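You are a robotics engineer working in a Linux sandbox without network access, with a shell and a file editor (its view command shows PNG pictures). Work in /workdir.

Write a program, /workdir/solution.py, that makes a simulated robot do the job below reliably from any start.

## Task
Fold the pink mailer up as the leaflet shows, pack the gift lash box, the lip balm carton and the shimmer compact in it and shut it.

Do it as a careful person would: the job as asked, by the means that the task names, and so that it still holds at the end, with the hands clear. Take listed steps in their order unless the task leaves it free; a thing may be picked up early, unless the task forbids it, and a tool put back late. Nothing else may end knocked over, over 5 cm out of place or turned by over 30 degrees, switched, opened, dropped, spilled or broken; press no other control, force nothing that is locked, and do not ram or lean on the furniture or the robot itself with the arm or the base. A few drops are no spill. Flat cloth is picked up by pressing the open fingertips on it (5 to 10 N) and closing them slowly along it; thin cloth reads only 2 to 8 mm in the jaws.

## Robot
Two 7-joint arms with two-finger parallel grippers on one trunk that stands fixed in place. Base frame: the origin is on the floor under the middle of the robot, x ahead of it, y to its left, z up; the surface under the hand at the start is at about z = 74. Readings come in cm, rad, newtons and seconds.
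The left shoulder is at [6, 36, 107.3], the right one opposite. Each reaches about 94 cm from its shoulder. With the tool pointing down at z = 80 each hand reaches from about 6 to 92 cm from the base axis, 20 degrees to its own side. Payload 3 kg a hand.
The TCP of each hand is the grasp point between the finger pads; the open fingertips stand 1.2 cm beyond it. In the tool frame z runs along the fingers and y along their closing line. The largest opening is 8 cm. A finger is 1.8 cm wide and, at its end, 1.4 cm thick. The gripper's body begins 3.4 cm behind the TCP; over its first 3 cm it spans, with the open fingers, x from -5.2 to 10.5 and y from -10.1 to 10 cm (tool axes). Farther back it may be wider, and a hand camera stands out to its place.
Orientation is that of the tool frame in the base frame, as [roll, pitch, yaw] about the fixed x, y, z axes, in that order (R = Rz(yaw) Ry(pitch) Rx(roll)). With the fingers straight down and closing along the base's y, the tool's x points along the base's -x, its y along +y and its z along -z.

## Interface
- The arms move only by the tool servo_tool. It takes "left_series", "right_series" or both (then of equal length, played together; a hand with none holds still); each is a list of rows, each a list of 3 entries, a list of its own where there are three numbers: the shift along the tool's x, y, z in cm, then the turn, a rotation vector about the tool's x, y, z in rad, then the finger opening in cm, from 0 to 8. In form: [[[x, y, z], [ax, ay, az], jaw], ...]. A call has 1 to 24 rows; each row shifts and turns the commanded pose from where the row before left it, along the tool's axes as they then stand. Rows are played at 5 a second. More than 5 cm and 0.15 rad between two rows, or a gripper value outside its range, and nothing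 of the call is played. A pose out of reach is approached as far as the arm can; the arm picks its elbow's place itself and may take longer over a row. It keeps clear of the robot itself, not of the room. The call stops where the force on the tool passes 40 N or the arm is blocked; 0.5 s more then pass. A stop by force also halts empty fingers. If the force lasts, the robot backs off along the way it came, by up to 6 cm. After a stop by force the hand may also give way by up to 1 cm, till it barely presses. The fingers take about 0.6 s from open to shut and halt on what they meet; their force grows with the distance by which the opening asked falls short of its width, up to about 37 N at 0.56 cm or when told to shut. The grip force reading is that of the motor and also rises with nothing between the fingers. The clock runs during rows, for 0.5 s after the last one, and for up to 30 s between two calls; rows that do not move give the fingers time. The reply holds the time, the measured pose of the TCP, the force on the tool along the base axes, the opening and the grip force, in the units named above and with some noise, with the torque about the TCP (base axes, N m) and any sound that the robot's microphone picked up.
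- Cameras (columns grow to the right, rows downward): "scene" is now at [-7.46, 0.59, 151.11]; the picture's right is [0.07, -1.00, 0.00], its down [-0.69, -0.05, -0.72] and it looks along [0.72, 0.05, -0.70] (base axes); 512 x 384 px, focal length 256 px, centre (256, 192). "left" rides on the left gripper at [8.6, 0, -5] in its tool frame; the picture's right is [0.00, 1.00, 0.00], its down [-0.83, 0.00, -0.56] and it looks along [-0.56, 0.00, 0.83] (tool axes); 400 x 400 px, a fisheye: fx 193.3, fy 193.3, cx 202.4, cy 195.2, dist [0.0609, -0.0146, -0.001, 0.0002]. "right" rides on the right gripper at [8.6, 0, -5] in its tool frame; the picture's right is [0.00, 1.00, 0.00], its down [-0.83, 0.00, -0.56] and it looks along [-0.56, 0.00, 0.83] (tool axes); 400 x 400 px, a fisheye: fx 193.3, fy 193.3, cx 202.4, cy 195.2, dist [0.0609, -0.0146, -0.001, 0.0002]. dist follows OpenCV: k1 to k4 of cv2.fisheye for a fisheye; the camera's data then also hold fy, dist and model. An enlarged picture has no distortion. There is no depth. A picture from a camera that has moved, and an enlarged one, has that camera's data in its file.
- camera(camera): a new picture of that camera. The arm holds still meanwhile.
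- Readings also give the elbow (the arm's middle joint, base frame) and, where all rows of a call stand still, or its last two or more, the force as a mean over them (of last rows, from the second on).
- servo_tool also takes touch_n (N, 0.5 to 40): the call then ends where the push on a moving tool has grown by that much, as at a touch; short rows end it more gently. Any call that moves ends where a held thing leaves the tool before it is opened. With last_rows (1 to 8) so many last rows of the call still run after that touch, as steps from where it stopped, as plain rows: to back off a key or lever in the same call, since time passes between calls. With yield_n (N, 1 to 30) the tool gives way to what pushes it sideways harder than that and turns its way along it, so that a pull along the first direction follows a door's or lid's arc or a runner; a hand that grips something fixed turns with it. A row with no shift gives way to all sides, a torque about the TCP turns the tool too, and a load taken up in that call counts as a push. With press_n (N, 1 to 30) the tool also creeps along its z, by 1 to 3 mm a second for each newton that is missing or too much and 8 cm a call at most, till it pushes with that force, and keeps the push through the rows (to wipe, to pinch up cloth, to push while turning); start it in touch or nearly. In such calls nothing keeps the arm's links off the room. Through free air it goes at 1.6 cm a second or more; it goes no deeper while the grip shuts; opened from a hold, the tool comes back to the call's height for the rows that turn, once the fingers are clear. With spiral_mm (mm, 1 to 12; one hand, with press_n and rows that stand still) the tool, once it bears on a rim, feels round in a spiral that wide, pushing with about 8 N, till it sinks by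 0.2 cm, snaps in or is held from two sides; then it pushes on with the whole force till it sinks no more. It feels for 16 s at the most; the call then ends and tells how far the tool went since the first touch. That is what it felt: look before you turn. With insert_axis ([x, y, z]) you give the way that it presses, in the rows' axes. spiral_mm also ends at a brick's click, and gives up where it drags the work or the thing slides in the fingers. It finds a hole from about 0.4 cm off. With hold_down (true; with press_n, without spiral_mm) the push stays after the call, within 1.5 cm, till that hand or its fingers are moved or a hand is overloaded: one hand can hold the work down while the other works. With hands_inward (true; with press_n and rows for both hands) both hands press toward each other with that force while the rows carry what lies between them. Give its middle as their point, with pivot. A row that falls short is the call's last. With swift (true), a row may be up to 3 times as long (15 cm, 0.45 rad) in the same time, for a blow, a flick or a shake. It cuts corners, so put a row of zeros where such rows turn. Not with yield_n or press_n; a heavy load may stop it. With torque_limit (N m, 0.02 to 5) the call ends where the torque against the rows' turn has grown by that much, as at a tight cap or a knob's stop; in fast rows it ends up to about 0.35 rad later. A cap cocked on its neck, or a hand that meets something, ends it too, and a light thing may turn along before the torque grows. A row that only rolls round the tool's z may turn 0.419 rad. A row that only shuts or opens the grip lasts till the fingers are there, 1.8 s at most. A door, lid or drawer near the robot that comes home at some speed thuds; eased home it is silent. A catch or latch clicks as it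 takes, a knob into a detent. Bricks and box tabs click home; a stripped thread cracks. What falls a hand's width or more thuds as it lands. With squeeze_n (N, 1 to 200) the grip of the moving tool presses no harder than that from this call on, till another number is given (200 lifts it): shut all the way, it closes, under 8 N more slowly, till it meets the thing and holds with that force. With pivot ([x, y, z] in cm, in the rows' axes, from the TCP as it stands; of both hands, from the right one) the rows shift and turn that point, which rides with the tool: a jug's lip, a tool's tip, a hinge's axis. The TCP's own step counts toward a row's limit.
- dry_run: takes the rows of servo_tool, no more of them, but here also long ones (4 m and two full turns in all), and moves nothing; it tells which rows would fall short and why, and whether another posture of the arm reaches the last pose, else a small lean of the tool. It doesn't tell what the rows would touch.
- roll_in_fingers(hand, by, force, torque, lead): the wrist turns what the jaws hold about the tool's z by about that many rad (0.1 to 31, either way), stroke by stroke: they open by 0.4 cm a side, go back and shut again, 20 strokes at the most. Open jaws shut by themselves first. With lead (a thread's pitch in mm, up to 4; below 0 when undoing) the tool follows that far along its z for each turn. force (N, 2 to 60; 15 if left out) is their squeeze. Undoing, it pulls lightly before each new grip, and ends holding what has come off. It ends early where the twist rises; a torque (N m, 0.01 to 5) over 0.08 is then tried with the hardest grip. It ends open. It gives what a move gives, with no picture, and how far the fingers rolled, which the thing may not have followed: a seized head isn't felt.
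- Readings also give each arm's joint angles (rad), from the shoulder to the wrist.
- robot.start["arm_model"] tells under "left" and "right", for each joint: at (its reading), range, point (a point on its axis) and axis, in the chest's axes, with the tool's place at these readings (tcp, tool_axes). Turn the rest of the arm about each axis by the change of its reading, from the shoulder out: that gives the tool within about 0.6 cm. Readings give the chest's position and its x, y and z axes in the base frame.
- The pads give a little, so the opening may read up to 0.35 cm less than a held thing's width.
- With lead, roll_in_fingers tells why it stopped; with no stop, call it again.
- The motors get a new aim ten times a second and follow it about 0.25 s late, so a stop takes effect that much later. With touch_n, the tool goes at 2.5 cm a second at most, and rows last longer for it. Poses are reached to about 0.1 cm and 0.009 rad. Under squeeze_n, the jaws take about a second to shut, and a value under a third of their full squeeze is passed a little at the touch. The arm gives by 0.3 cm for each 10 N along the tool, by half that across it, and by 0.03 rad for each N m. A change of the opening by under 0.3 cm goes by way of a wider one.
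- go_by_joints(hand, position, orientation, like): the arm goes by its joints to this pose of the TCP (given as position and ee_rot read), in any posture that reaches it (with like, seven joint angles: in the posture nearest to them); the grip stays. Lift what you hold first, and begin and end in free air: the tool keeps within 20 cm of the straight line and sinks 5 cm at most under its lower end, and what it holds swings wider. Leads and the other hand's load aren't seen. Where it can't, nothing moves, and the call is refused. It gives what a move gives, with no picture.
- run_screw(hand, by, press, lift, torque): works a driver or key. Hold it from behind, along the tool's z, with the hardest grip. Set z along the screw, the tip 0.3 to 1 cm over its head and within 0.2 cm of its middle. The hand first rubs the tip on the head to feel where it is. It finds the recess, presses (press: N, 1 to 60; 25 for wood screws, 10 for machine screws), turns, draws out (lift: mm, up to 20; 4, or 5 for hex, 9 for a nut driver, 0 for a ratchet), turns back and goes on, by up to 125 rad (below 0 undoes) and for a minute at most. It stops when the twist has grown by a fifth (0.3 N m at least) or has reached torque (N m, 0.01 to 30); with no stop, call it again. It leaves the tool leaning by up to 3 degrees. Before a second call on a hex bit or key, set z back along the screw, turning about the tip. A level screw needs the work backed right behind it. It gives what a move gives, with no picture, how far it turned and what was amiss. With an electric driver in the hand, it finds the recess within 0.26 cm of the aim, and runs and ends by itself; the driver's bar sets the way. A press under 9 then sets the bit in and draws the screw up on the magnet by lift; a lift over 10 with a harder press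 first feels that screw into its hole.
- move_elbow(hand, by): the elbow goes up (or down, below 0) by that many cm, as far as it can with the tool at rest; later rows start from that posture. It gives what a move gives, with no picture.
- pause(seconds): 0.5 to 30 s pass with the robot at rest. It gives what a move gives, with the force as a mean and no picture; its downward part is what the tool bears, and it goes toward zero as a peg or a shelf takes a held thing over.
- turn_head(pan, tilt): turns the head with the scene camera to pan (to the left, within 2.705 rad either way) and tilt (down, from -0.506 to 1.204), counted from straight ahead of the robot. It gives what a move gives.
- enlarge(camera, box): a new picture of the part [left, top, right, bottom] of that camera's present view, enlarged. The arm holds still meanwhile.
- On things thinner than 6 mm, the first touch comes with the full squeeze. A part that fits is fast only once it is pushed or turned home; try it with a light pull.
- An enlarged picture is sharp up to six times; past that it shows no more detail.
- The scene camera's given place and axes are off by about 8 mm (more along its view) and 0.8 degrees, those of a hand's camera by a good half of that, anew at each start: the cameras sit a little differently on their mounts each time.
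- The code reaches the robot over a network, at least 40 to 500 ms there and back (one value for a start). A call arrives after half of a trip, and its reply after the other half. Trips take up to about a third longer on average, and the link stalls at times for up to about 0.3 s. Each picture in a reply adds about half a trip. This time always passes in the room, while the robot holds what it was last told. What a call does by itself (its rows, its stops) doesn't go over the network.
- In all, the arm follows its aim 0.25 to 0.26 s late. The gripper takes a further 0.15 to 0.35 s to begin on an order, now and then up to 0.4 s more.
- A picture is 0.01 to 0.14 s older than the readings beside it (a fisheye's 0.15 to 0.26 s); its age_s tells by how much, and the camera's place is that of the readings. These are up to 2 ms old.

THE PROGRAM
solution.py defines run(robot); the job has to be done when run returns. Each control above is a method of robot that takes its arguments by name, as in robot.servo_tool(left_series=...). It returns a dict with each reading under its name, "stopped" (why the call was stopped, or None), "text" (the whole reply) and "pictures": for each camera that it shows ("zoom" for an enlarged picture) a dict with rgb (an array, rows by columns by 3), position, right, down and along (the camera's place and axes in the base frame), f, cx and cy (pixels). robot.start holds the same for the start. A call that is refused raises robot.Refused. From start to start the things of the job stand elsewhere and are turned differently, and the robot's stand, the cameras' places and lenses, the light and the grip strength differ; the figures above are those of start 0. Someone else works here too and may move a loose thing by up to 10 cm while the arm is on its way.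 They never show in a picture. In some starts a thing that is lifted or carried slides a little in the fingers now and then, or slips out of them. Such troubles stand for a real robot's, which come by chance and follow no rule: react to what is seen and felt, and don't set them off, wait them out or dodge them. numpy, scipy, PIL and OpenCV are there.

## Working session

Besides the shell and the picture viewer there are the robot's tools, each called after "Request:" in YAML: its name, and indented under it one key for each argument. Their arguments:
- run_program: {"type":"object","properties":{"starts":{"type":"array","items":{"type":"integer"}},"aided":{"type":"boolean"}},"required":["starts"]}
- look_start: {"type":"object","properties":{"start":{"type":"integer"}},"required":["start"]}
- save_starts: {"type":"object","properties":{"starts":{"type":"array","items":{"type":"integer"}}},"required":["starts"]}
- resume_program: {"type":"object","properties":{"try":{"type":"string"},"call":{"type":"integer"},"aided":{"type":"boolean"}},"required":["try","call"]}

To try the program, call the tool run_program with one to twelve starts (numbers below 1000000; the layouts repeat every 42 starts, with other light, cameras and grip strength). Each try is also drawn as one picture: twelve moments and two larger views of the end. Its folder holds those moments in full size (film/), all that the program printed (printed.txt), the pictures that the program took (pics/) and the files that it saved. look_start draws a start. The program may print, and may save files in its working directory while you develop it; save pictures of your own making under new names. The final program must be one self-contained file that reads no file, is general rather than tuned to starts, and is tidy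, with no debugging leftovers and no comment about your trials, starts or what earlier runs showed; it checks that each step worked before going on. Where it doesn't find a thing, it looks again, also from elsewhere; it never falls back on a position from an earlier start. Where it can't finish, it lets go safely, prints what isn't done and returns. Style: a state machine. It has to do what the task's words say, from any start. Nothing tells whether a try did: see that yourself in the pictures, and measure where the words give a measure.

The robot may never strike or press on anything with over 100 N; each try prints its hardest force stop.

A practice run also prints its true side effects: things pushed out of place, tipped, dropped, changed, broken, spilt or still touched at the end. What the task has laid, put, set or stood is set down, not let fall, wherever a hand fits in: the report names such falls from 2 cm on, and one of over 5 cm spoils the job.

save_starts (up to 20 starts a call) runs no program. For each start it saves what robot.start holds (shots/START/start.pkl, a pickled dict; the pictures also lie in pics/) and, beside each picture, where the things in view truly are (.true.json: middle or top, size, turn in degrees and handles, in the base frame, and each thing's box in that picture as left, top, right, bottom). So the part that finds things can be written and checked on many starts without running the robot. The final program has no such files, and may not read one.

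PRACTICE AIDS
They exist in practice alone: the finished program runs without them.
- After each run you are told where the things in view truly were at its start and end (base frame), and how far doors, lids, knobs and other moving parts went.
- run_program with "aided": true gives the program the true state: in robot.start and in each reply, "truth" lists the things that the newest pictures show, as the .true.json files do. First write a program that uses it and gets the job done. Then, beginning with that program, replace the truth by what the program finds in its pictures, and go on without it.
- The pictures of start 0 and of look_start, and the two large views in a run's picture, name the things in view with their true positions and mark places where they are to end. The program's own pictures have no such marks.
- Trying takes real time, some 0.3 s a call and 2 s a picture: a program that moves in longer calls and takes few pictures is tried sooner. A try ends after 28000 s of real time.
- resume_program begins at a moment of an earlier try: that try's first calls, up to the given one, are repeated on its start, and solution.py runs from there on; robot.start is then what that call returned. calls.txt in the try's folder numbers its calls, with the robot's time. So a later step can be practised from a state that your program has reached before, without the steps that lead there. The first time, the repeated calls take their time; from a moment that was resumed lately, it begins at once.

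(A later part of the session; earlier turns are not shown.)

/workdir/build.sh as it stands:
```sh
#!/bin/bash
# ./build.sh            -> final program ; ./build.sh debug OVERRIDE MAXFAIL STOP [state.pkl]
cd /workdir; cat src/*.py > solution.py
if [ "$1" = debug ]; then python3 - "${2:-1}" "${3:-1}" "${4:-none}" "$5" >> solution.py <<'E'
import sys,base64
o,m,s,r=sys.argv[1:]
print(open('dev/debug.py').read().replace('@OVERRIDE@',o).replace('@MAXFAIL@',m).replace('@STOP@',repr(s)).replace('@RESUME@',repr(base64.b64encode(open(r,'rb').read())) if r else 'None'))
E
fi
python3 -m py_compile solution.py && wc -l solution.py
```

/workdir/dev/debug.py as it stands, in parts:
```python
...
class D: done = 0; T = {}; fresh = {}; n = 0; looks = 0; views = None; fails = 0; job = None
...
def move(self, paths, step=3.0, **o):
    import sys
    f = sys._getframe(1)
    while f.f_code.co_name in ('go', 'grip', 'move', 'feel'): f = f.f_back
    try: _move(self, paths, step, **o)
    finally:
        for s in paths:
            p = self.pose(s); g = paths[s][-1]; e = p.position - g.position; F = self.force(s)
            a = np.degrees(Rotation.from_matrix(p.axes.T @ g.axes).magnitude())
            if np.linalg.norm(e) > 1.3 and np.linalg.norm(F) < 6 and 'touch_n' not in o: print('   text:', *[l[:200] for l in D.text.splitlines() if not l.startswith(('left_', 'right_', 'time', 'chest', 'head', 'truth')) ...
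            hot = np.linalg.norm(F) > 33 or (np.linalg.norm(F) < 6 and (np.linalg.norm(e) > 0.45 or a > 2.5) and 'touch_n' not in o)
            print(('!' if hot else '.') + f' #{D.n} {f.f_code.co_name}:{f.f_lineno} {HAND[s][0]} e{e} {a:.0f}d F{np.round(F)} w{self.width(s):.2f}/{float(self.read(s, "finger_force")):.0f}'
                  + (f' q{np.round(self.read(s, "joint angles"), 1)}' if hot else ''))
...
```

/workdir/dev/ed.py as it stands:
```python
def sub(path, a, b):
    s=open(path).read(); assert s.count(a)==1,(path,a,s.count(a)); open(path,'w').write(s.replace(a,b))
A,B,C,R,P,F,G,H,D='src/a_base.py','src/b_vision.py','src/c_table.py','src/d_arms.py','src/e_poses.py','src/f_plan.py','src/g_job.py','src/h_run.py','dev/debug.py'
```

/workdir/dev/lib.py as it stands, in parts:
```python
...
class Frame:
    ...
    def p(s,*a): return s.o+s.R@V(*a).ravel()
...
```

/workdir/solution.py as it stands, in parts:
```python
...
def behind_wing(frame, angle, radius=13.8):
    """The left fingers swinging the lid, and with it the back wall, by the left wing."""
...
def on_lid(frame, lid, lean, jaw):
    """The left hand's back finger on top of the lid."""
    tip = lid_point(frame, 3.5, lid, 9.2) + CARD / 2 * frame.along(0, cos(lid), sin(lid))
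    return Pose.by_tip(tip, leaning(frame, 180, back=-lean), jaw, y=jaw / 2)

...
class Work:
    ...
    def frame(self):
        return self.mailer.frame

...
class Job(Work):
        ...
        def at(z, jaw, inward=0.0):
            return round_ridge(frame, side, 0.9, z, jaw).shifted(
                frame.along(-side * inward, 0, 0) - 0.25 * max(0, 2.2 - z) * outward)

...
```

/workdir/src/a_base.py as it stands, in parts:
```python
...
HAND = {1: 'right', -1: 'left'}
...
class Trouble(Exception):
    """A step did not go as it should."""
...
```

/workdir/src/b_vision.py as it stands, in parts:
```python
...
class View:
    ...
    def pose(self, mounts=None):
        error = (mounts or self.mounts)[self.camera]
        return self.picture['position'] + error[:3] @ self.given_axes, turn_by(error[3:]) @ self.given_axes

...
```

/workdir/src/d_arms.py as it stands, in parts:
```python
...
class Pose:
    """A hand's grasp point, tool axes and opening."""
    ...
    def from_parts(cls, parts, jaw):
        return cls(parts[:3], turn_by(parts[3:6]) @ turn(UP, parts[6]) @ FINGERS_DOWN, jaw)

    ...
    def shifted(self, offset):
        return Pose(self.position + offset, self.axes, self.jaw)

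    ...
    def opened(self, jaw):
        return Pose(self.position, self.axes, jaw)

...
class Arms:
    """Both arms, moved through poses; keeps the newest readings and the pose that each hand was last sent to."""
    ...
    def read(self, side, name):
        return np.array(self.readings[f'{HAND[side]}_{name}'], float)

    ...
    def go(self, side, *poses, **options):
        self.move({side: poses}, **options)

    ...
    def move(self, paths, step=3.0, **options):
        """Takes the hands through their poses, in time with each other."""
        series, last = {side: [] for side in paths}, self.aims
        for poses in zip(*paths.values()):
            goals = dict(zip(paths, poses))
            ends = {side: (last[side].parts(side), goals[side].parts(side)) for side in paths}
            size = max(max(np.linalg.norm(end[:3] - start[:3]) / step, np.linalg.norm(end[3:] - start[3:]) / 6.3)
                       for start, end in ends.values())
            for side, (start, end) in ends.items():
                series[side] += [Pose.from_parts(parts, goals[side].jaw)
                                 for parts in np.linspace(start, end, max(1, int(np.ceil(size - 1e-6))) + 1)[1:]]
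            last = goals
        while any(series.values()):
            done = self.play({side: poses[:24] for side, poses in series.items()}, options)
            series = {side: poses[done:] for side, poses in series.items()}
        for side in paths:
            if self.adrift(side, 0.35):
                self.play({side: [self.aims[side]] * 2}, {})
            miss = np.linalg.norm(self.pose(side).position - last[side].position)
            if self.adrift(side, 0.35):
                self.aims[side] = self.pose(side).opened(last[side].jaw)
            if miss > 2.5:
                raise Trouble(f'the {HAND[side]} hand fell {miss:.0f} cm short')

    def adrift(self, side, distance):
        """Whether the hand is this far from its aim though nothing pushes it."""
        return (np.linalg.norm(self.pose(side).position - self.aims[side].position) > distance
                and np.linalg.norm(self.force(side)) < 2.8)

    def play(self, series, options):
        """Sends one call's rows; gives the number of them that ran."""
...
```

View /workdir/runs/064_start60/film.png

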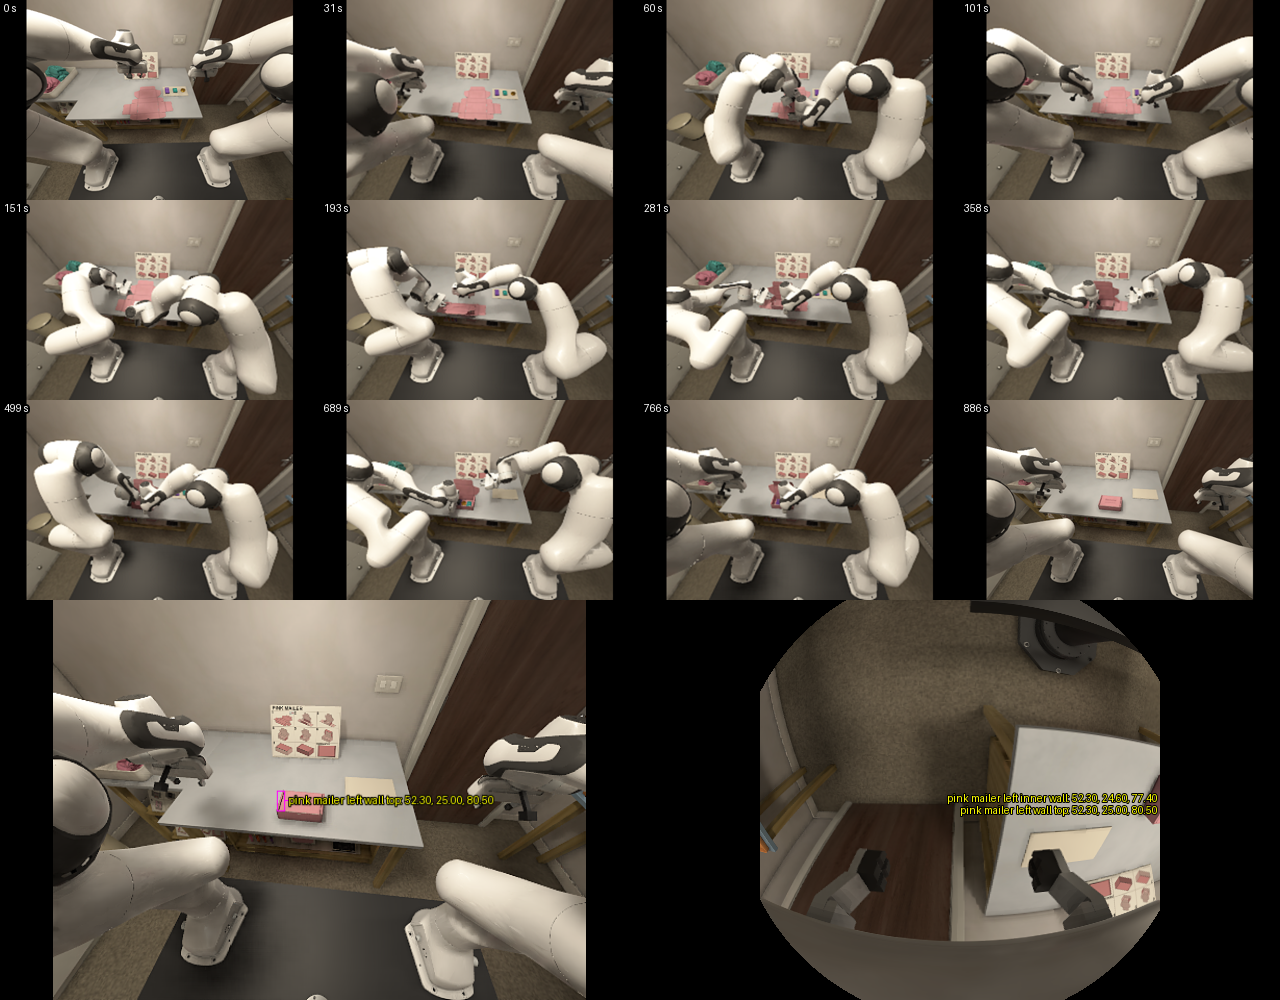

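```bash
cd /workdir && grep -B34 "Could not fold up the back" runs/064_start70/printed.txt | head -22 | cut -c1-190; for f in runs/064_*/printed.txt runs/059_*/printed.txt; do echo "$f $(grep -A9 -m1 -E 'start_back:14(40|20) ' $f | grep -E 'rest_on|bear|start_back' | sed -E 's/.*(rest_on|bear|start_back)[:0-9]* (.) e\[([^]]*)\] .*F\[([^]]*)\].*/\2:\4;/' | tr -d '\n' | tr -s ' ')"; done; awk '$1>=86 && $1<=93 {print $1, $9,$10,$11, "|", $19,$20,$21}' runs/064_start70/joints.txt; ls runs/064_start70/film
```

```text
L2 #57 t111 fold_front a0.87 1s (50.6,15.9,-83.9) err[ 0.05  0.04 -0.19] fr=53 |
== fold_back [] #57 t111
. #59 withdraw:1192 r e[ 0.03 -0.01 -0.04] 0d F[-0.  1. -0.] w8.02/0
. #60 take_front:1207 r e[ 0.05  0.04 -0.01] 0d F[-0.  1.  0.] w6.02/0
. #61 take_front:1208 r e[ 0.01 -0.04 -0.  ] 0d F[-0. -1.  1.] w6.02/0
. #62 take_front:1209 r e[0.1  0.03 0.27] 0d F[2. 1. 3.] w0.28/20
. #63 step_aside:1196 l e[-0.12 -0.02 -0.13] 0d F[-0. -0. -0.] w8.01/0
. #64 carry:1244 r e[-0.06  0.05  0.29] 1d F[-1. -3.  7.] w0.29/20
. #65 withdraw:1192 l e[-0.04  0.05  0.06] 0d F[0. 1. 0.] w8.01/0
. #66 stand_front:1222 r e[-0.02  0.05  0.22] 0d F[-0. -1.  4.] w0.29/20
. #67 let_go:1231 r e[-0.04  0.09  0.23] 1d F[-1.  0. -0.] w6.00/0
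. #68 let_go:1233 r e[0.16 0.13 0.05] 0d F[ 0. -1. -0.] w6.00/0
. #69 withdraw:1192 r e[-0.11 -0.08  0.  ] 0d F[-1.  1. -0.] w8.02/0
L3 #72 t142 square_up a0.88 1s (47.2,24.1,-90.2) err[ 0.02  0.1  -0.  ] fr=53 |
. #73 withdraw:1192 r e[-0.03 -0.09 -0.04] 0d F[-0.  1.  1.] w8.02/0
. #74 take_front:1207 r e[-0.04  0.01 -0.03] 0d F[ 0. -0. -0.] w6.00/0
. #75 take_front:1208 r e[ 0.14 -0.08 -0.08] 0d F[ 1. -1. -0.] w6.00/0
. #76 take_front:1209 r e[ 0.2  -0.01  0.15] 0d F[ 2. -1.  4.] w0.31/20
. #77 stand_front:1222 r e[0.11 0.05 0.17] 0d F[-0.  0.  2.] w0.29/20
. #79 start_back:1431 l e[0.04 0.   0.02] 0d F[-0.  1.  0.] w0.01/16
. #80 start_back:1432 r e[ 0.11 -0.01 -0.07] 0d F[ 0. -0. -1.] w0.29/20
. #81 start_back:1433 l e[-0.02  0.07 -0.05] 0d F[-0.  1. -0.] w0.01/16
runs/064_start44/printed.txt r:-1. -0. 0.;r: 1. -0. 0.;r:-0. -2. 6.;r:2. 3. 8.;r: 2. 1. 10.;r: 2. 2. 10.;r:2. 3. 9.;r: 0. -3. 15.;l: 0. -0. 0.;
runs/064_start45/printed.txt r:0. 0. 1.;r:1. 0. 0.;r: 1. -2. 6.;r:3. 1. 8.;r:3. 0. 8.;r: 2. -0. 9.;r: 2. 1. 12.;r: 1. 0. 13.;l: 1. 1. -1.;
runs/064_start60/printed.txt r: 0. -0. -0.;r:-0. -1. 1.;r: 2. -1. 6.;r:3. 2. 8.;r:3. 0. 8.;r: 1. 1. 10.;r: 1. 1. 14.;l:0. 1. 1.;r: 1. 0. -1.;
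runs/064_start62/printed.txt r: 0. -0. -1.;r:1. 0. 1.;r: 3. -0. 4.;r: 2. -0. 8.;r:2. 2. 9.;r:2. 2. 9.;r: 0. 0. 13.;l:-0. 1. -0.;r:-0. 0. 0.;
runs/064_start63/printed.txt r: 0. -0. -1.;r:0. 0. 1.;r:2. 0. 5.;r:3. 0. 8.;r: 1. -1. 11.;r:2. 2. 9.;r: 2. 2. 10.;r: 2. 1. 14.;l:0. 0. 0.;
runs/064_start66/printed.txt r: 0. -0. 1.;r:-0. 1. 1.;r: 0. -1. 6.;r: 0. -2. 9.;r:2. 0. 9.;r: 2. 1. 10.;r: 1. 3. 10.;r: 2. -0. 18.;l: 0. -1. 0.;
runs/064_start67/printed.txt r: 0. 1. -1.;r: 0. -0. 0.;r: 1. -1. 6.;r:3. 1. 9.;r:3. 2. 9.;r:2. 1. 8.;r: 2. 2. 12.;r:-0. -1. 14.;l: 1. -1. -1.;
runs/064_start69/printed.txt r:-1. -1. -1.;r:0. 1. 1.;r: 0. -2. 7.;r: 2. -1. 8.;r:2. 1. 9.;r:3. 2. 8.;r: 2. 2. 12.;r: 1. 1. 15.;l: 0. 1. -1.;
runs/064_start70/printed.txt r: 0. 0. -0.;r: 1. 1. -0.;r: 1. -1. 5.;r:3. 1. 7.;r:1. 1. 8.;r: 3. 0. 10.;r: 3. 2. 14.;l:-0. -1. -2.;
runs/064_start71/printed.txt r:-0. -0. -0.;r:1. 1. 1.;r: 1. -0. 6.;r: 2. -1. 8.;r:4. 2. 9.;r:3. 1. 8.;r: 1. 2. 13.;l:-0. -0. -0.;r:-1. 0. -0.;
runs/059_start0/printed.txt 
runs/059_start13/printed.txt 
runs/059_start14/printed.txt 
runs/059_start15/printed.txt 
runs/059_start19/printed.txt 
runs/059_start5/printed.txt 
runs/059_start6/printed.txt 
runs/059_start8/printed.txt 
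86 -0.3 0.4 -2.0 | 0.7 -1.3 5.3
87 -0.7 0.2 -2.1 | 2.6 1.3 7.1
88 0.1 0.0 -3.1 | 0.9 0.7 8.2
89 -0.3 0.3 -3.1 | 3.2 0.4 9.7
90 -0.1 1.4 -2.4 | 2.9 2.1 13.8
91 -0.2 -0.9 -1.5 | -2.1 -0.1 5.9
92 1.5 1.0 -0.2 | -1.4 -0.7 1.3
93 0.0 -0.3 -1.0 | -0.2 -1.5 -0.5
00_0s.png
01_32s.png
02_70s.png
03_109s.png
04_161s.png
05_236s.png
06_374s.png
07_519s.png
08_681s.png
09_801s.png
10_940s.png
11_1098s.png
```

```bash
cd /workdir && cat > /tmp/e1.py <<'EOF'
exec(open('dev/ed.py').read())
sub(R, '''        series, last = {side: [] for side in paths}, self.aims
        for poses in zip(*paths.values()):
            goals = dict(zip(paths, poses))
            ends = {side: (last[side].parts(side), goals[side].parts(side)) for side in paths}
            size = max(max(np.linalg.norm(end[:3] - start[:3]) / step, np.linalg.norm(end[3:] - start[3:]) / 6.3)
                       for start, end in ends.values())
            for side, (start, end) in ends.items():
                series[side] += [Pose.from_parts(parts, goals[side].jaw)
                                 for parts in np.linspace(start, end, max(1, int(np.ceil(size - 1e-6))) + 1)[1:]]
            last = goals
        while any(series.values()):
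            done = self.play({side: poses[:24] for side, poses in series.items()}, options)
            series = {side: poses[done:] for side, poses in series.items()}
        for side in paths:
            if self.adrift(side, 0.35):
                self.play({side: [self.aims[side]] * 2}, {})
            miss = np.linalg.norm(self.pose(side).position - last[side].position)
            if self.adrift(side, 0.35):
                self.aims[side] = self.pose(side).opened(last[side].jaw)
            if miss > 2.5:
                raise Trouble(f'the {HAND[side]} hand fell {miss:.0f} cm short')
''', '''        series = self.in_steps(paths, step)
        while any(series.values()):
            done = self.play({side: poses[:24] for side, poses in series.items()}, options)
            series = self.in_steps({side: poses[done:] for side, poses in series.items()}, 1.05 * step)
        for side, (*_, goal) in paths.items():
            if self.adrift(side, 0.35):
                self.play({side: [self.aims[side]] * 2}, {})
            miss = np.linalg.norm(self.pose(side).position - goal.position)
            if self.adrift(side, 0.35):
                self.aims[side] = self.pose(side).opened(goal.jaw)
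            if miss > 2.5:
                raise Trouble(f'the {HAND[side]} hand fell {miss:.0f} cm short')

    def in_steps(self, paths, step):
        """The paths from the hands' aims on, with poses put in so that no row shifts farther than the step."""
        series, last = {side: [] for side in paths}, self.aims
        for poses in zip(*paths.values()):
            goals = dict(zip(paths, poses))
            ends = {side: (last[side].parts(side), goals[side].parts(side)) for side in paths}
            size = max(max(np.linalg.norm(end[:3] - start[:3]) / step, np.linalg.norm(end[3:] - start[3:]) / 6.3)
                       for start, end in ends.values())
            for side, (start, end) in ends.items():
                series[side] += [Pose.from_parts(parts, goals[side].jaw)
                                 for parts in np.linspace(start, end, max(1, int(np.ceil(size - 1e-6))) + 1)[1:]]
            last = goals
        return series
''')
EOF
python3 /tmp/e1.py; sed -n 1,40p dev/mock.py | cut -c1-160
```

```text
"""offline smoke test: kinematics only, vision stubbed"""
import os,sys,glob,json,collections,pickle
K={}; exec(open('dev/lib.py').read(),K); exec('Z=V(0,0,1)\n'+open('dev/kin.py').read(),K); ARM=K['ARM']
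for f in sorted(glob.glob('src/*.py')): exec(compile(open(f).read(),f,'exec'))
np.set_printoptions(precision=1,suppress=True,linewidth=200)
def caps(h,q):
    p,R,_,P=ARM[h].fk(q); z=R[:,2]
    J=ARM[h].fk(q)[2]; a6=J[3:,5]*(1 if h=='right' else -1); f=J[3:,4]*(1 if h=='right' else -1); W=P[4]
    L=[(P[3],W-20*f,6),(W-20*f+3*a6,W-8*f+9.5*a6,3.8),(W+8.3*a6,W-1*a6,4.8),(W,P[6]-z*10.7,4.8)]
    return np.vstack([np.c_[np.linspace(a,b,5),np.full(5,r)] for a,b,r in L]+[np.delete(Pose(p,R,4).balls(),[6,7,10],0),[[*(p-20.7*z),4.6],[*(p-28*z),4.2]]])
class Robot:
    class Refused(Exception): pass
    def __init__(s,st):
        s.q={h:np.array(st[h+'_joint angles']) for h in ARM}; s.cmd={h:ARM[h].fk(s.q[h])[:2] for h in ARM}; s.w={h:8 for h in ARM}; s.t=0; s.F={h:np.zeros(3) fo
    def r(s):
        d={'stopped':None,'text':'','time_s':s.t}
        for h in ARM:
            p,R=s.cmd[h]; d.update({h+'_position':p,h+'_ee_rot':Rotation.from_matrix(R).as_euler('xyz'),h+'_width':s.w[h],h+'_finger_force':0,h+'_contact_force'
        return d
    def servo_tool(s,**k):
        f=sys._getframe(1)
        while f.f_code.co_name in ('go','grip','move','play','call','rest_on','bear'): f=f.f_back
        where=f'{f.f_code.co_name}:{f.f_lineno}'; hs=[h for h in ARM if h+'_series' in k]; s.n+=1
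        assert len({len(k[h+'_series']) for h in hs})==1
        for i in range(len(k[hs[0]+'_series'])):
            assert i<24
            for h in hs:
                d,a,j=k[h+'_series'][i]; assert np.linalg.norm(d)<=5 and np.linalg.norm(a)<=.15 and 0<=j<=8,(where,d,a,j)
                p,R=s.cmd[h]; s.cmd[h]=(p+R@d,R@Rotation.from_rotvec(a).as_matrix()); s.w[h]=j if j>0 else (s.job.gw if k.get('squeeze_n')==20 or s.w[h]==s.job.
                s.q[h],e=ARM[h].ik(s.q[h],*s.cmd[h],it=5); q=s.q[h]; l=ARM[h].lim
                m=min((q-l[:,0]).min(),(l[:,1]-q).min())
                if e>.5: s.note(where+h[0]+' err',e,q)
                elif m<.03: s.note(where+h[0]+' lim',-m,q)
            A,B=caps('left',s.q['left']),caps('right',s.q['right']); G=(np.linalg.norm(A[:,None,:3]-B[None,:,:3],axis=2)-A[:,None,3]-B[None,:,3]); g=G[20:,20:].
            if g<-.5: s.note(where+' handgap',-g,'')
            if G.min()<4: s.note(where+' gap',4-G.min(),f"gap {G.min():.1f} {np.array(np.unravel_index(G.argmin(),G.shape))//5} L{s.q['left']} R{s.q['right']}")
            if re.match('withdraw|step_aside|pick_up|put_in|free_hands|seek|pack',where) and not s.job.mailer is None:
                if getattr(s,'mm',None) is not s.job.mailer:
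                    s.mm=s.job.mailer; s.pts=np.vstack([np.linspace(a,b,12) for o in s.mm.outlines() for a,b in itertools.combinations(o,2)])
                for h in hs:
```

```bash
cd /workdir && sed -i 's/series.items()}, 1.05 \* step)/series.items()}, step)/' src/d_arms.py && cat > dev/inject.py <<'EOF'

# ======== fault injection (never in the final program)
import linecache, sys as _sys
PLANS = {
 (56, 10): [('fold_back', 'behind_wing(frame, angle, ramp', 1, 1.0), ('roll_in', 'self.arms.go(side, *path', 1, 1.0), ('raise_flap', 'path[-1].shifted', 2, 0.6), ('fold_tuck', 'np.linspace(start, 92', 1, 0.5), ('shut', '*path, step=1', 1, 0.45)],
 (54, 25): [('start_back', 'range(32, 86', 1, 0.6), ('fold_ears', 'path[0].shifted(out + 2', 1, 0.6), ('roll_in', 'self.arms.go(side, *path', 2, 1.0), ('fold_wing', 'path[0].shifted(frame', 1, 1.0), ('shut', '*path, step=1', 1, 0.85)],
 (53, 16): [('fold_ears', 'path[0].shifted(out + 5', 2, 0.6), ('roll_in', 'self.arms.go(side, *path', 1, 0.55), ('latch', 'at(z, 1.1) for z in (2.5', 2, 1.0), ('put_in', 'gift.slot, 9', 1, 0.6), ('fold_wing', 'closing[:-1]', 2, 1.0), ('shut', 'on_lid(frame, 92, 0, 6.5)', 1, 1.0)],
}
_seen = {}
_move2 = Arms.move
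def move2(self, paths, step=3.0, **o):
    f = _sys._getframe(1)
    while f.f_code.co_name in ('go', 'grip', 'move', 'feel'): f = f.f_back
    if D.job and D.job.mailer and 'plan' not in _seen:
        _seen['plan'] = PLANS[min(PLANS, key=lambda p: np.hypot(p[0] - D.job.frame.x, p[1] - D.job.frame.y))]
    for entry in _seen.get('plan', ()):
        if f.f_code.co_name == entry[0] and entry[1] in linecache.getline(f.f_code.co_filename, f.f_lineno):
            _seen[entry] = _seen.get(entry, 0) + 1
            if _seen[entry] == entry[2]:
                _move2(self, {s: p[:max(1, round(len(p) * entry[3]))] for s, p in paths.items()}, step, **o)
                raise Trouble(f'INJECTED {entry}')
    _move2(self, paths, step, **o)
Arms.move = move2
EOF
sed -i "s/while f.f_code.co_name in ('go', 'grip', 'move', 'feel'): f = f.f_back/while f.f_code.co_name in ('go', 'grip', 'move', 'move2', 'feel'): f = f.f_back/" dev/debug.py
timeout 200 env N=3 python3 dev/mock.py 1 | cut -c1-160; ./build.sh debug 0 14 none && cat dev/inject.py >> solution.py; python3 - <<'EOF'
src=open('/workdir/solution.py').read()
import re
for k in ['behind_wing(frame, angle, ramp','self.arms.go(side, *path','path[-1].shifted','np.linspace(start, 92','*path, step=1','range(32, 86','path[0].shifted(out + 2','path[0].shifted(frame','path[0].shifted(out + 5','at(z, 1.1) for z in (2.5','gift.slot, 9','closing[:-1]','on_lid(frame, 92, 0, 6.5)']:
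    print(k, [(i+1,l.strip()[:30]) for i,l in enumerate(src.splitlines()[:1800]) if k in l])
EOF
```

```text
1 (56,10,-86) (49,24,-90) (52,15,-90) t927 n304 gj16
      roll_in:417 gap 5.5 gap -1.5 [2 3] L[ 0.4  0.4 -0.1  2.5  0.3  0.3 -0. ] R[ 0.7  0.6  0.1  2.  -0.2  0.5 -0.6]
      latch:424 gap 5.5 gap -1.5 [2 3] L[ 0.5  0.4 -0.2  2.5  0.2  0.3  0.1] R[ 0.7  0.6  0.1  2.  -0.2  0.5 -0.6]
      withdraw:74l MAILER 5.3 gap -2.3 ball 24 at [ 0.7 -5.3 17.4]
1947 solution.py
behind_wing(frame, angle, ramp [(1405, 'arms.go(-1, *[behind_wing(fram')]
self.arms.go(side, *path [(1540, 'self.arms.go(side, *path, *[as')]
path[-1].shifted [(1475, 'arms.go(side, *path, path[-1].'), (1482, 'arms.go(side, *path, path[-1].'), (1526, 'arms.go(side, *path, path[-1].')]
np.linspace(start, 92 [(1680, 'arms.go(1, *[round_tuck(frame,')]
*path, step=1 [(1735, 'arms.go(-1, *path, step=1)')]
range(32, 86 [(1447, 'arms.go(-1, *[behind_wing(fram')]
path[0].shifted(out + 2 [(1479, 'arms.go(side, beside, path[0].')]
path[0].shifted(frame [(1534, 'path = [path[0].shifted(frame.'), (1699, 'arms.go(side, path[0].shifted('), (1734, 'arms.go(-1, path[0].shifted(fr')]
path[0].shifted(out + 5 [(1466, 'arms.go(side, path[0].shifted(')]
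at(z, 1.1) for z in (2.5 [(1566, 'arms.go(side, *[at(z, 1.1) for')]
gift.slot, 9 [(1657, 'arms.go(1, *[over_slot(frame, ')]
closing[:-1] [(1704, 'arms.go(side, *closing[:-1], c')]
on_lid(frame, 92, 0, 6.5) [(1736, 'arms.go(-1, on_lid(frame, 92, ')]
```

Request:
run_program:
  starts: [43,86,87]
  aided: true

```text
start 43: the program ran to its end; ended at 754 s after 347 calls; force stops 2, the hardest at 40 N; side effects: none; picture: runs/065_start43/film.png
truly, at the start (base frame, cm): pink mailer middle [55.9, 10.0, 74.1], turned -86.0 degrees; gift lash box middle [69.8, -24.9, 75.4], turned -7.0 degrees; pink mailer inside top [56.3, 10.0, 74.3], turned -86.0 degrees; lip balm carton middle [61.1, -23.9, 75.4], turned -7.0 degrees; shimmer compact middle [52.4, -22.8, 75.4], turned -97.0 degrees; pink mailer left back ear middle [64.3, 23.5, 74.1], turned to 0.0 degrees (shut 90.0, open 0.0); pink mailer left lid wing middle [74.1, 23.0, 74.1], turned to 0.0 degrees (shut 90.0, open 0.0); pink mailer left outer wall middle [54.9, 23.4, 74.1], turned to 0.0 degrees (shut 90.0, open 0.0); pink mailer left wall top middle [54.6, 26.9, 74.1], turned to 0.0 degrees (shut 90.0, open 0.0); pink mailer left inner wall middle [54.4, 30.3, 74.1], turned to 0.0 degrees (shut 90.0, open 0.0); gift board middle [61.1, -23.9, 74.3], turned -97.0 degrees; pink mailer back wall middle [65.5, 10.7, 74.1], turned to -0.0 degrees (shut 90.0, open 0.0); pink mailer lid middle [74.8, 11.5, 74.1], turned to 0.0 degrees (shut 90.0, open 0.0); pink mailer left front ear middle [45.6, 22.1, 74.1], turned to -0.0 degrees (shut 90.0, open 0.0); pink mailer right inner wall middle [57.5, -10.4, 74.1], turned to 0.0 degrees (shut 90.0, open 0.0); pink mailer right wall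 top middle [57.3, -6.9, 74.1], turned to 0.0 degrees (shut 90.0, open 0.0)
truly, at the end (base frame, cm): pink mailer middle [53.9, 21.3, 74.1], turned -95.0 degrees; gift lash box middle [69.8, -24.9, 75.4], turned -7.0 degrees; pink mailer inside top [54.3, 21.3, 74.3], turned -95.0 degrees; lip balm carton middle [61.1, -23.9, 75.4], turned -7.0 degrees; shimmer compact middle [52.4, -22.8, 75.4], turned -97.0 degrees; pink mailer left front ear middle [48.9, 32.0, 78.3], turned to 86.4 degrees (shut 90.0, open 0.0); pink mailer left inner wall middle [55.7, 41.6, 75.5], turned to 0.6 degrees (shut 90.0, open 0.0); pink mailer left lid wing middle [62.3, 32.1, 86.8], turned to 1.0 degrees (shut 90.0, open 0.0); pink mailer left wall top middle [55.4, 38.2, 75.0], turned to 0.7 degrees (shut 90.0, open 0.0); pink mailer left outer wall middle [55.1, 34.7, 74.5], turned to 7.0 degrees (shut 90.0, open 0.0); pink mailer left back ear middle [58.7, 31.3, 77.5], turned to 81.8 degrees (shut 90.0, open 0.0); pink mailer tuck flap middle [61.9, 20.6, 95.7], turned to 0.0 degrees (shut 90.0, open 0.0); pink mailer front wall middle [45.7, 22.0, 76.7], turned to 53.6 degrees (shut 90.0, open 0.0); pink mailer lid middle [61.3, 20.6, 86.6], turned to 2.9 degrees (shut 90.0, open 0.0)
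truly, parts that move: pink mailer left back ear turns from 90 (shut) to 0 (open) degrees: 0 at the start, -38.4 to 146.3 on the way, 81.8 at the end; pink mailer left lid wing turns from 90 (shut) to 0 (open) degrees: 0 at the start, 0 to 14.3 on the way, 1 at the end; pink mailer left outer wall turns from 90 (shut) to 0 (open) degrees: 0 at the start, 0 to 22.1 on the way, 7 at the end; pink mailer left wall top turns from 90 (shut) to 0 (open) degrees: 0 at the start, 0 to 0.7 on the way, 0.7 at the end; pink mailer left inner wall turns from 90 (shut) to 0 (open) degrees: 0 at the start, 0 to 0.6 on the way, 0.6 at the end; pink mailer back wall turns from 90 (shut) to 0 (open) degrees: -0 at the start, -0 to 150.7 on the way, 83.6 at the end; pink mailer lid turns from 90 (shut) to 0 (open) degrees: 0 at the start, 0 to 14.9 on the way, 2.9 at the end; pink mailer left front ear turns from 90 (shut) to 0 (open) degrees: -0 at the start, -0 to 156.7 on the way, 86.4 at the end

start 86: the program ran to its end; ended at 1278 s after 630 calls; force stops 1, the hardest at 44 N; side effects: none; picture: runs/065_start86/film.png
truly, at the start (base frame, cm): pink mailer middle [54.4, 25.4, 74.1], turned -91.0 degrees; gift lash box middle [56.0, -25.9, 75.4], turned -152.0 degrees; pink mailer inside top [54.8, 25.4, 74.3], turned -91.0 degrees; lip balm carton middle [63.7, -21.8, 75.4], turned -152.0 degrees; shimmer compact middle [71.5, -17.6, 75.4], turned 118.0 degrees; gift board middle [63.7, -21.8, 74.3], turned 118.0 degrees; pink mailer left outer wall middle [54.7, 38.9, 74.1], turned to 0.0 degrees (shut 90.0, open 0.0); pink mailer back wall middle [63.9, 25.2, 74.1], turned to -0.0 degrees (shut 90.0, open 0.0); pink mailer left back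 ear middle [64.1, 38.1, 74.1], turned to 0.0 degrees (shut 90.0, open 0.0); pink mailer front wall middle [44.8, 25.6, 74.1], turned to 0.0 degrees (shut 90.0, open 0.0); pink mailer left wall top middle [54.7, 42.4, 74.1], turned to 0.0 degrees (shut 90.0, open 0.0); pink mailer left front ear middle [45.2, 38.5, 74.1], turned to -0.0 degrees (shut 90.0, open 0.0); pink mailer right inner wall middle [53.9, 5.0, 74.1], turned to 0.0 degrees (shut 90.0, open 0.0); pink mailer left inner wall middle [54.8, 45.8, 74.1], turned to 0.0 degrees (shut 90.0, open 0.0); pink mailer right outer wall middle [54.1, 11.9, 74.1], turned to 0.0 degrees (shut 90.0, open 0.0); pink mailer lid middle [73.3, 25.0, 74.1], turned to 0.0 degrees (shut 90.0, open 0.0)
truly, at the end (base frame, cm): pink mailer middle [51.6, 15.1, 74.1], turned -92.0 degrees; pink mailer left wall top middle [52.0, 25.1, 80.5], turned to 87.7 degrees (shut 90.0, open 0.0); pink mailer left front ear middle [48.2, 25.2, 77.4], turned to 89.6 degrees (shut 90.0, open 0.0); pink mailer left outer wall middle [52.0, 25.4, 77.3], turned to 89.6 degrees (shut 90.0, open 0.0); pink mailer left inner wall middle [52.0, 24.7, 77.4], turned to 91.7 degrees (shut 90.0, open 0.0); pink mailer left lid wing middle [51.9, 24.0, 77.9], turned to 95.1 degrees (shut 90.0, open 0.0); pink mailer front wall middle [45.0, 15.3, 77.3], turned to 85.6 degrees (shut 90.0, open 0.0); pink mailer lid middle [51.7, 15.1, 80.2], turned to 90.9 degrees (shut 90.0, open 0.0); pink mailer tuck flap middle [45.5, 15.3, 77.2], turned to 88.6 degrees (shut 90.0, open 0.0)
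truly, parts that move: pink mailer left outer wall turns from 90 (shut) to 0 (open) degrees: 0 at the start, -0.7 to 90.5 on the way, 89.6 at the end; pink mailer back wall turns from 90 (shut) to 0 (open) degrees: -0 at the start, -0 to 152.9 on the way, 91.2 at the end; pink mailer left back ear turns from 90 (shut) to 0 (open) degrees: 0 at the start, -46.8 to 144.5 on the way, 89.6 at the end; pink mailer front wall turns from 90 (shut) to 0 (open) degrees: 0 at the start, 0 to 96.6 on the way, 85.6 at the end; pink mailer left wall top turns from 90 (shut) to 0 (open) degrees: 0 at the start, -11.3 to 97.5 on the way, 87.7 at the end; pink mailer left front ear turns from 90 (shut) to 0 (open) degrees: -0 at the start, -0 to 160.4 on the way, 89.6 at the end; pink mailer right inner wall turns from 90 (shut) to 0 (open) degrees: 0 at the start, 0 to 120.9 on the way, 93.7 at the end; pink mailer left inner wall turns from 90 (shut) to 0 (open) degrees: 0 at the start, 0 to 131.7 on the way, 91.7 at the end

start 87: the program ran to its end; ended at 706 s after 320 calls; force stops 3, the hardest at 43 N; side effects: none; picture: runs/065_start87/film.png
truly, at the start (base frame, cm): pink mailer middle [53.2, 16.0, 74.1], turned -73.0 degrees; gift lash box middle [63.6, -16.9, 75.4], turned 71.0 degrees; pink mailer inside top [53.5, 16.1, 74.3], turned -73.0 degrees; lip balm carton middle [60.6, -25.2, 75.4], turned 71.0 degrees; shimmer compact middle [57.7, -33.5, 75.4], turned -19.0 degrees; gift board middle [60.6, -25.2, 74.3], turned -19.0 degrees; pink mailer front wall middle [44.1, 13.2, 74.1], turned to 0.0 degrees (shut 90.0, open 0.0); pink mailer left outer wall middle [49.2, 28.9, 74.1], turned to 0.0 degrees (shut 90.0, open 0.0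); pink mailer left front ear middle [40.4, 25.5, 74.1], turned to -0.0 degrees (shut 90.0, open 0.0); pink mailer back wall middle [62.3, 18.8, 74.1], turned to -0.0 degrees (shut 90.0, open 0.0); pink mailer left wall top middle [48.2, 32.2, 74.1], turned to 0.0 degrees (shut 90.0, open 0.0); pink mailer left back ear middle [58.4, 31.0, 74.1], turned to 0.0 degrees (shut 90.0, open 0.0); pink mailer right outer wall middle [57.1, 3.0, 74.1], turned to 0.0 degrees (shut 90.0, open 0.0); pink mailer right front ear middle [47.9, 0.9, 74.1], turned to -0.0 degrees (shut 90.0, open 0.0); pink mailer left inner wall middle [47.2, 35.5, 74.1], turned to 0.0 degrees (shut 90.0, open 0.0); pink mailer right wall top middle [58.1, -0.3, 74.1], turned to 0.0 degrees (shut 90.0, open 0.0)
truly, at the end (base frame, cm): pink mailer middle [54.6, 22.1, 74.2], turned -93.0 degrees; gift lash box middle [63.6, -16.9, 75.4], turned 71.0 degrees; pink mailer inside top [55.0, 22.0, 74.3], turned -93.0 degrees; lip balm carton middle [60.6, -25.2, 75.4], turned 71.0 degrees; shimmer compact middle [57.7, -33.5, 75.4], turned -19.0 degrees; pink mailer left front ear middle [49.3, 32.4, 78.3], turned to 87.8 degrees (shut 90.0, open 0.0); pink mailer left inner wall middle [55.6, 42.4, 74.2], turned to 0.1 degrees (shut 90.0, open 0.0); pink mailer left lid wing middle [63.3, 33.2, 86.7], turned to 1.1 degrees (shut 90.0, open 0.0); pink mailer left wall top middle [55.4, 39.0, 74.2], turned to 0.3 degrees (shut 90.0, open 0.0); pink mailer left outer wall middle [55.3, 35.5, 74.2], turned to -0.0 degrees (shut 90.0, open 0.0); pink mailer left back ear middle [59.1, 32.2, 77.5], turned to 81.9 degrees (shut 90.0, open 0.0); pink mailer front wall middle [46.4, 22.4, 76.7], turned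 to 54.7 degrees (shut 90.0, open 0.0); pink mailer tuck flap middle [64.0, 21.6, 95.5], turned to -0.0 degrees (shut 90.0, open 0.0); pink mailer lid middle [62.8, 21.7, 86.6], turned to 0.3 degrees (shut 90.0, open 0.0); gift board middle [60.6, -25.2, 74.3], turned -19.0 degrees
truly, parts that move: pink mailer front wall turns from 90 (shut) to 0 (open) degrees: 0 at the start, 0 to 100.4 on the way, 54.7 at the end; pink mailer left outer wall turns from 90 (shut) to 0 (open) degrees: 0 at the start, -0.5 to 1.5 on the way, -0 at the end; pink mailer left front ear turns from 90 (shut) to 0 (open) degrees: -0 at the start, -0 to 157.7 on the way, 87.8 at the end; pink mailer back wall turns from 90 (shut) to 0 (open) degrees: -0 at the start, -0 to 152.8 on the way, 81.8 at the end; pink mailer left wall top turns from 90 (shut) to 0 (open) degrees: 0 at the start, 0 to 0.6 on the way, 0.3 at the end; pink mailer left back ear turns from 90 (shut) to 0 (open) degrees: 0 at the start, -46.3 to 146.5 on the way, 81.9 at the end; pink mailer right outer wall turns from 90 (shut) to 0 (open) degrees: 0 at the start, -0.3 to 90 on the way, 49.6 at the end; pink mailer right front ear turns from 90 (shut) to 0 (open) degrees: -0 at the start, -0 to 154.8 on the way, 86.9 at the end
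```

```bash
cd /workdir; for f in runs/065_*/printed.txt; do echo "--- $f"; grep -E "Could not|TROUBLE|true |lies|packed|Not done|HALT|Error|^L.*recover|heard" $f | cut -c1-190; done
```

```text
--- runs/065_start43/printed.txt
Could not fold up the back wall: INJECTED ('fold_back', 'behind_wing(frame, angle, ramp', 1, 1.0).
L4 #107 t202 recover a0.83 1s (44.4,29.1,-72.5) err[0.05 0.1  0.18]  |fr~52 ba~81
Could not roll in the right side: INJECTED ('roll_in', 'self.arms.go(side, *path', 1, 1.0).
L13 #226 t475 recover a0.77 2s (53.1,21.9,-90.8) err[ 0.    0.14 -0.05] ri=53 rr=32 ro=50 |fr~53
Could not roll in the right side: stopped in row 12 (right hand): the force on the tool passed its limit at 40 N (the readings are from after the stop); the commanded pose is now the measure
L14 #253 t536 recover a0.74 2s (54.5,21.8,-91.9) err[0.   0.17 0.17] ri=70(54) rr=1(18) ro=50 rbe=85(81) |fr~53
Could not roll in the right side: stopped in row 2 (right hand): the force on the tool passed its limit at 40 N (the readings are from after the stop); the commanded pose is now the measured
L15 #280 t596 recover a0.75 2s (55.8,21.9,-93.3) err[0.02 0.18 0.11] ri=84(37) rr=-20(32) ro=49(44) rbe=85(77) |fr~53
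Could not roll in the right side: the mailer is not seen where it should be.
Not done: roll in the right side, roll in the left side, pack the gift lash box, pack the lip balm carton, pack the shimmer compact, fold the tuck flap, fold the right wing, fold the left wi
--- runs/065_start86/printed.txt
Could not fold up the back wall: INJECTED ('start_back', 'range(32, 86', 1, 0.6).
L4 #113 t212 recover a0.62 1s (40.6,21.3,-78.5) err[-0.01 -0.8  -0.14] fr=51 |ba~-0
Could not fold in the left ears: INJECTED ('fold_ears', 'path[0].shifted(out + 2', 1, 0.6).
L10 #218 t440 recover a0.83 2s (53.4,22.1,-88.1) err[ 0.04 -0.1  -0.07] lfe=90 lbe=43 |fr~53
  #290 heard: click, click
Could not roll in the left side: INJECTED ('roll_in', 'self.arms.go(side, *path', 2, 1.0).
L19 #340 t711 recover a0.79 2s (52.1,14.9,-90.3) err[ 0.   -0.13 -0.03] li=19(31) lr=54(43) lo=51 |fr~85
Could not roll in the left side: stopped in row 8 (left hand): the force on the tool passed its limit at 44 N (the readings are from after the stop); the commanded pose is now the measured o
L20 #369 t774 recover a0.80 2s (51.9,15.1,-91.4) err[-0.02 -0.16 -0.04] li=74(47) lr=6(29) lo=50 |fr~85
  #387 heard: click, click
   lies [-5.19 -0.15  1.1 ] -91.0
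   lies [ 5.19 -0.05  1.1 ] -91.0
   lies [0.01 0.07 1.1 ] 100.0
Could not fold the right wing: INJECTED ('fold_wing', 'path[0].shifted(frame', 1, 1.0).
L30 #529 t1048 recover a0.71 1s (51.7,15.3,-91.5) err[ 0.   -0.22 -0.16] rw=41 |
Could not shut the lid: INJECTED ('shut', '*path, step=1', 1, 0.85).
L34 #600 t1205 recover a0.72 3s (51.6,15.1,-91.9) err[-0.01 -0.26  0.27]  |LID~75 tu~92
The mailer is packed and shut.
--- runs/065_start87/printed.txt
Could not fold in the right ears: INJECTED ('fold_ears', 'path[0].shifted(out + 5', 2, 0.6).
L10 #173 t369 recover a0.82 2s (53.2,21.9,-90.8) err[0.05 0.06 0.14] rfe=33 |fr~54 rbe~-20
Could not roll in the right side: INJECTED ('roll_in', 'self.arms.go(side, *path', 1, 0.55).
L14 #230 t504 recover a0.66 2s (54.5,21.8,-93.1) err[0.09 0.08 0.32] ri=1(65) rr=36(67) ro=49(56) |fr~54
Could not roll in the right side: stopped in row 4 (right hand): the force on the tool passed its limit at 41 N (the readings are from after the stop); the commanded pose is now the measured
L15 #258 t568 recover a0.76 2s (55.7,21.9,-94.1) err[0.05 0.04 0.22] ri=1(38) rr=62(29) ro=49 rbe=84(79) |fr~55
Could not roll in the right side: stopped in row 8 (right hand): the force on the tool passed its limit at 42 N (the readings are from after the stop); the commanded pose is now the measured
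L17 #297 t652 recover a0.78 2s (53.3,22.2,-91.1) err[ 0.07  0.02 -0.03] ri=-1(27) rr=62(35) ro=49 |fr~55
Could not roll in the right side: stopped in row 8 (right hand): the force on the tool passed its limit at 43 N (the readings are from after the stop); the commanded pose is now the measured
Not done: roll in the right side, roll in the left side, pack the gift lash box, pack the lip balm carton, pack the shimmer compact, fold the tuck flap, fold the right wing, fold the left wi
```

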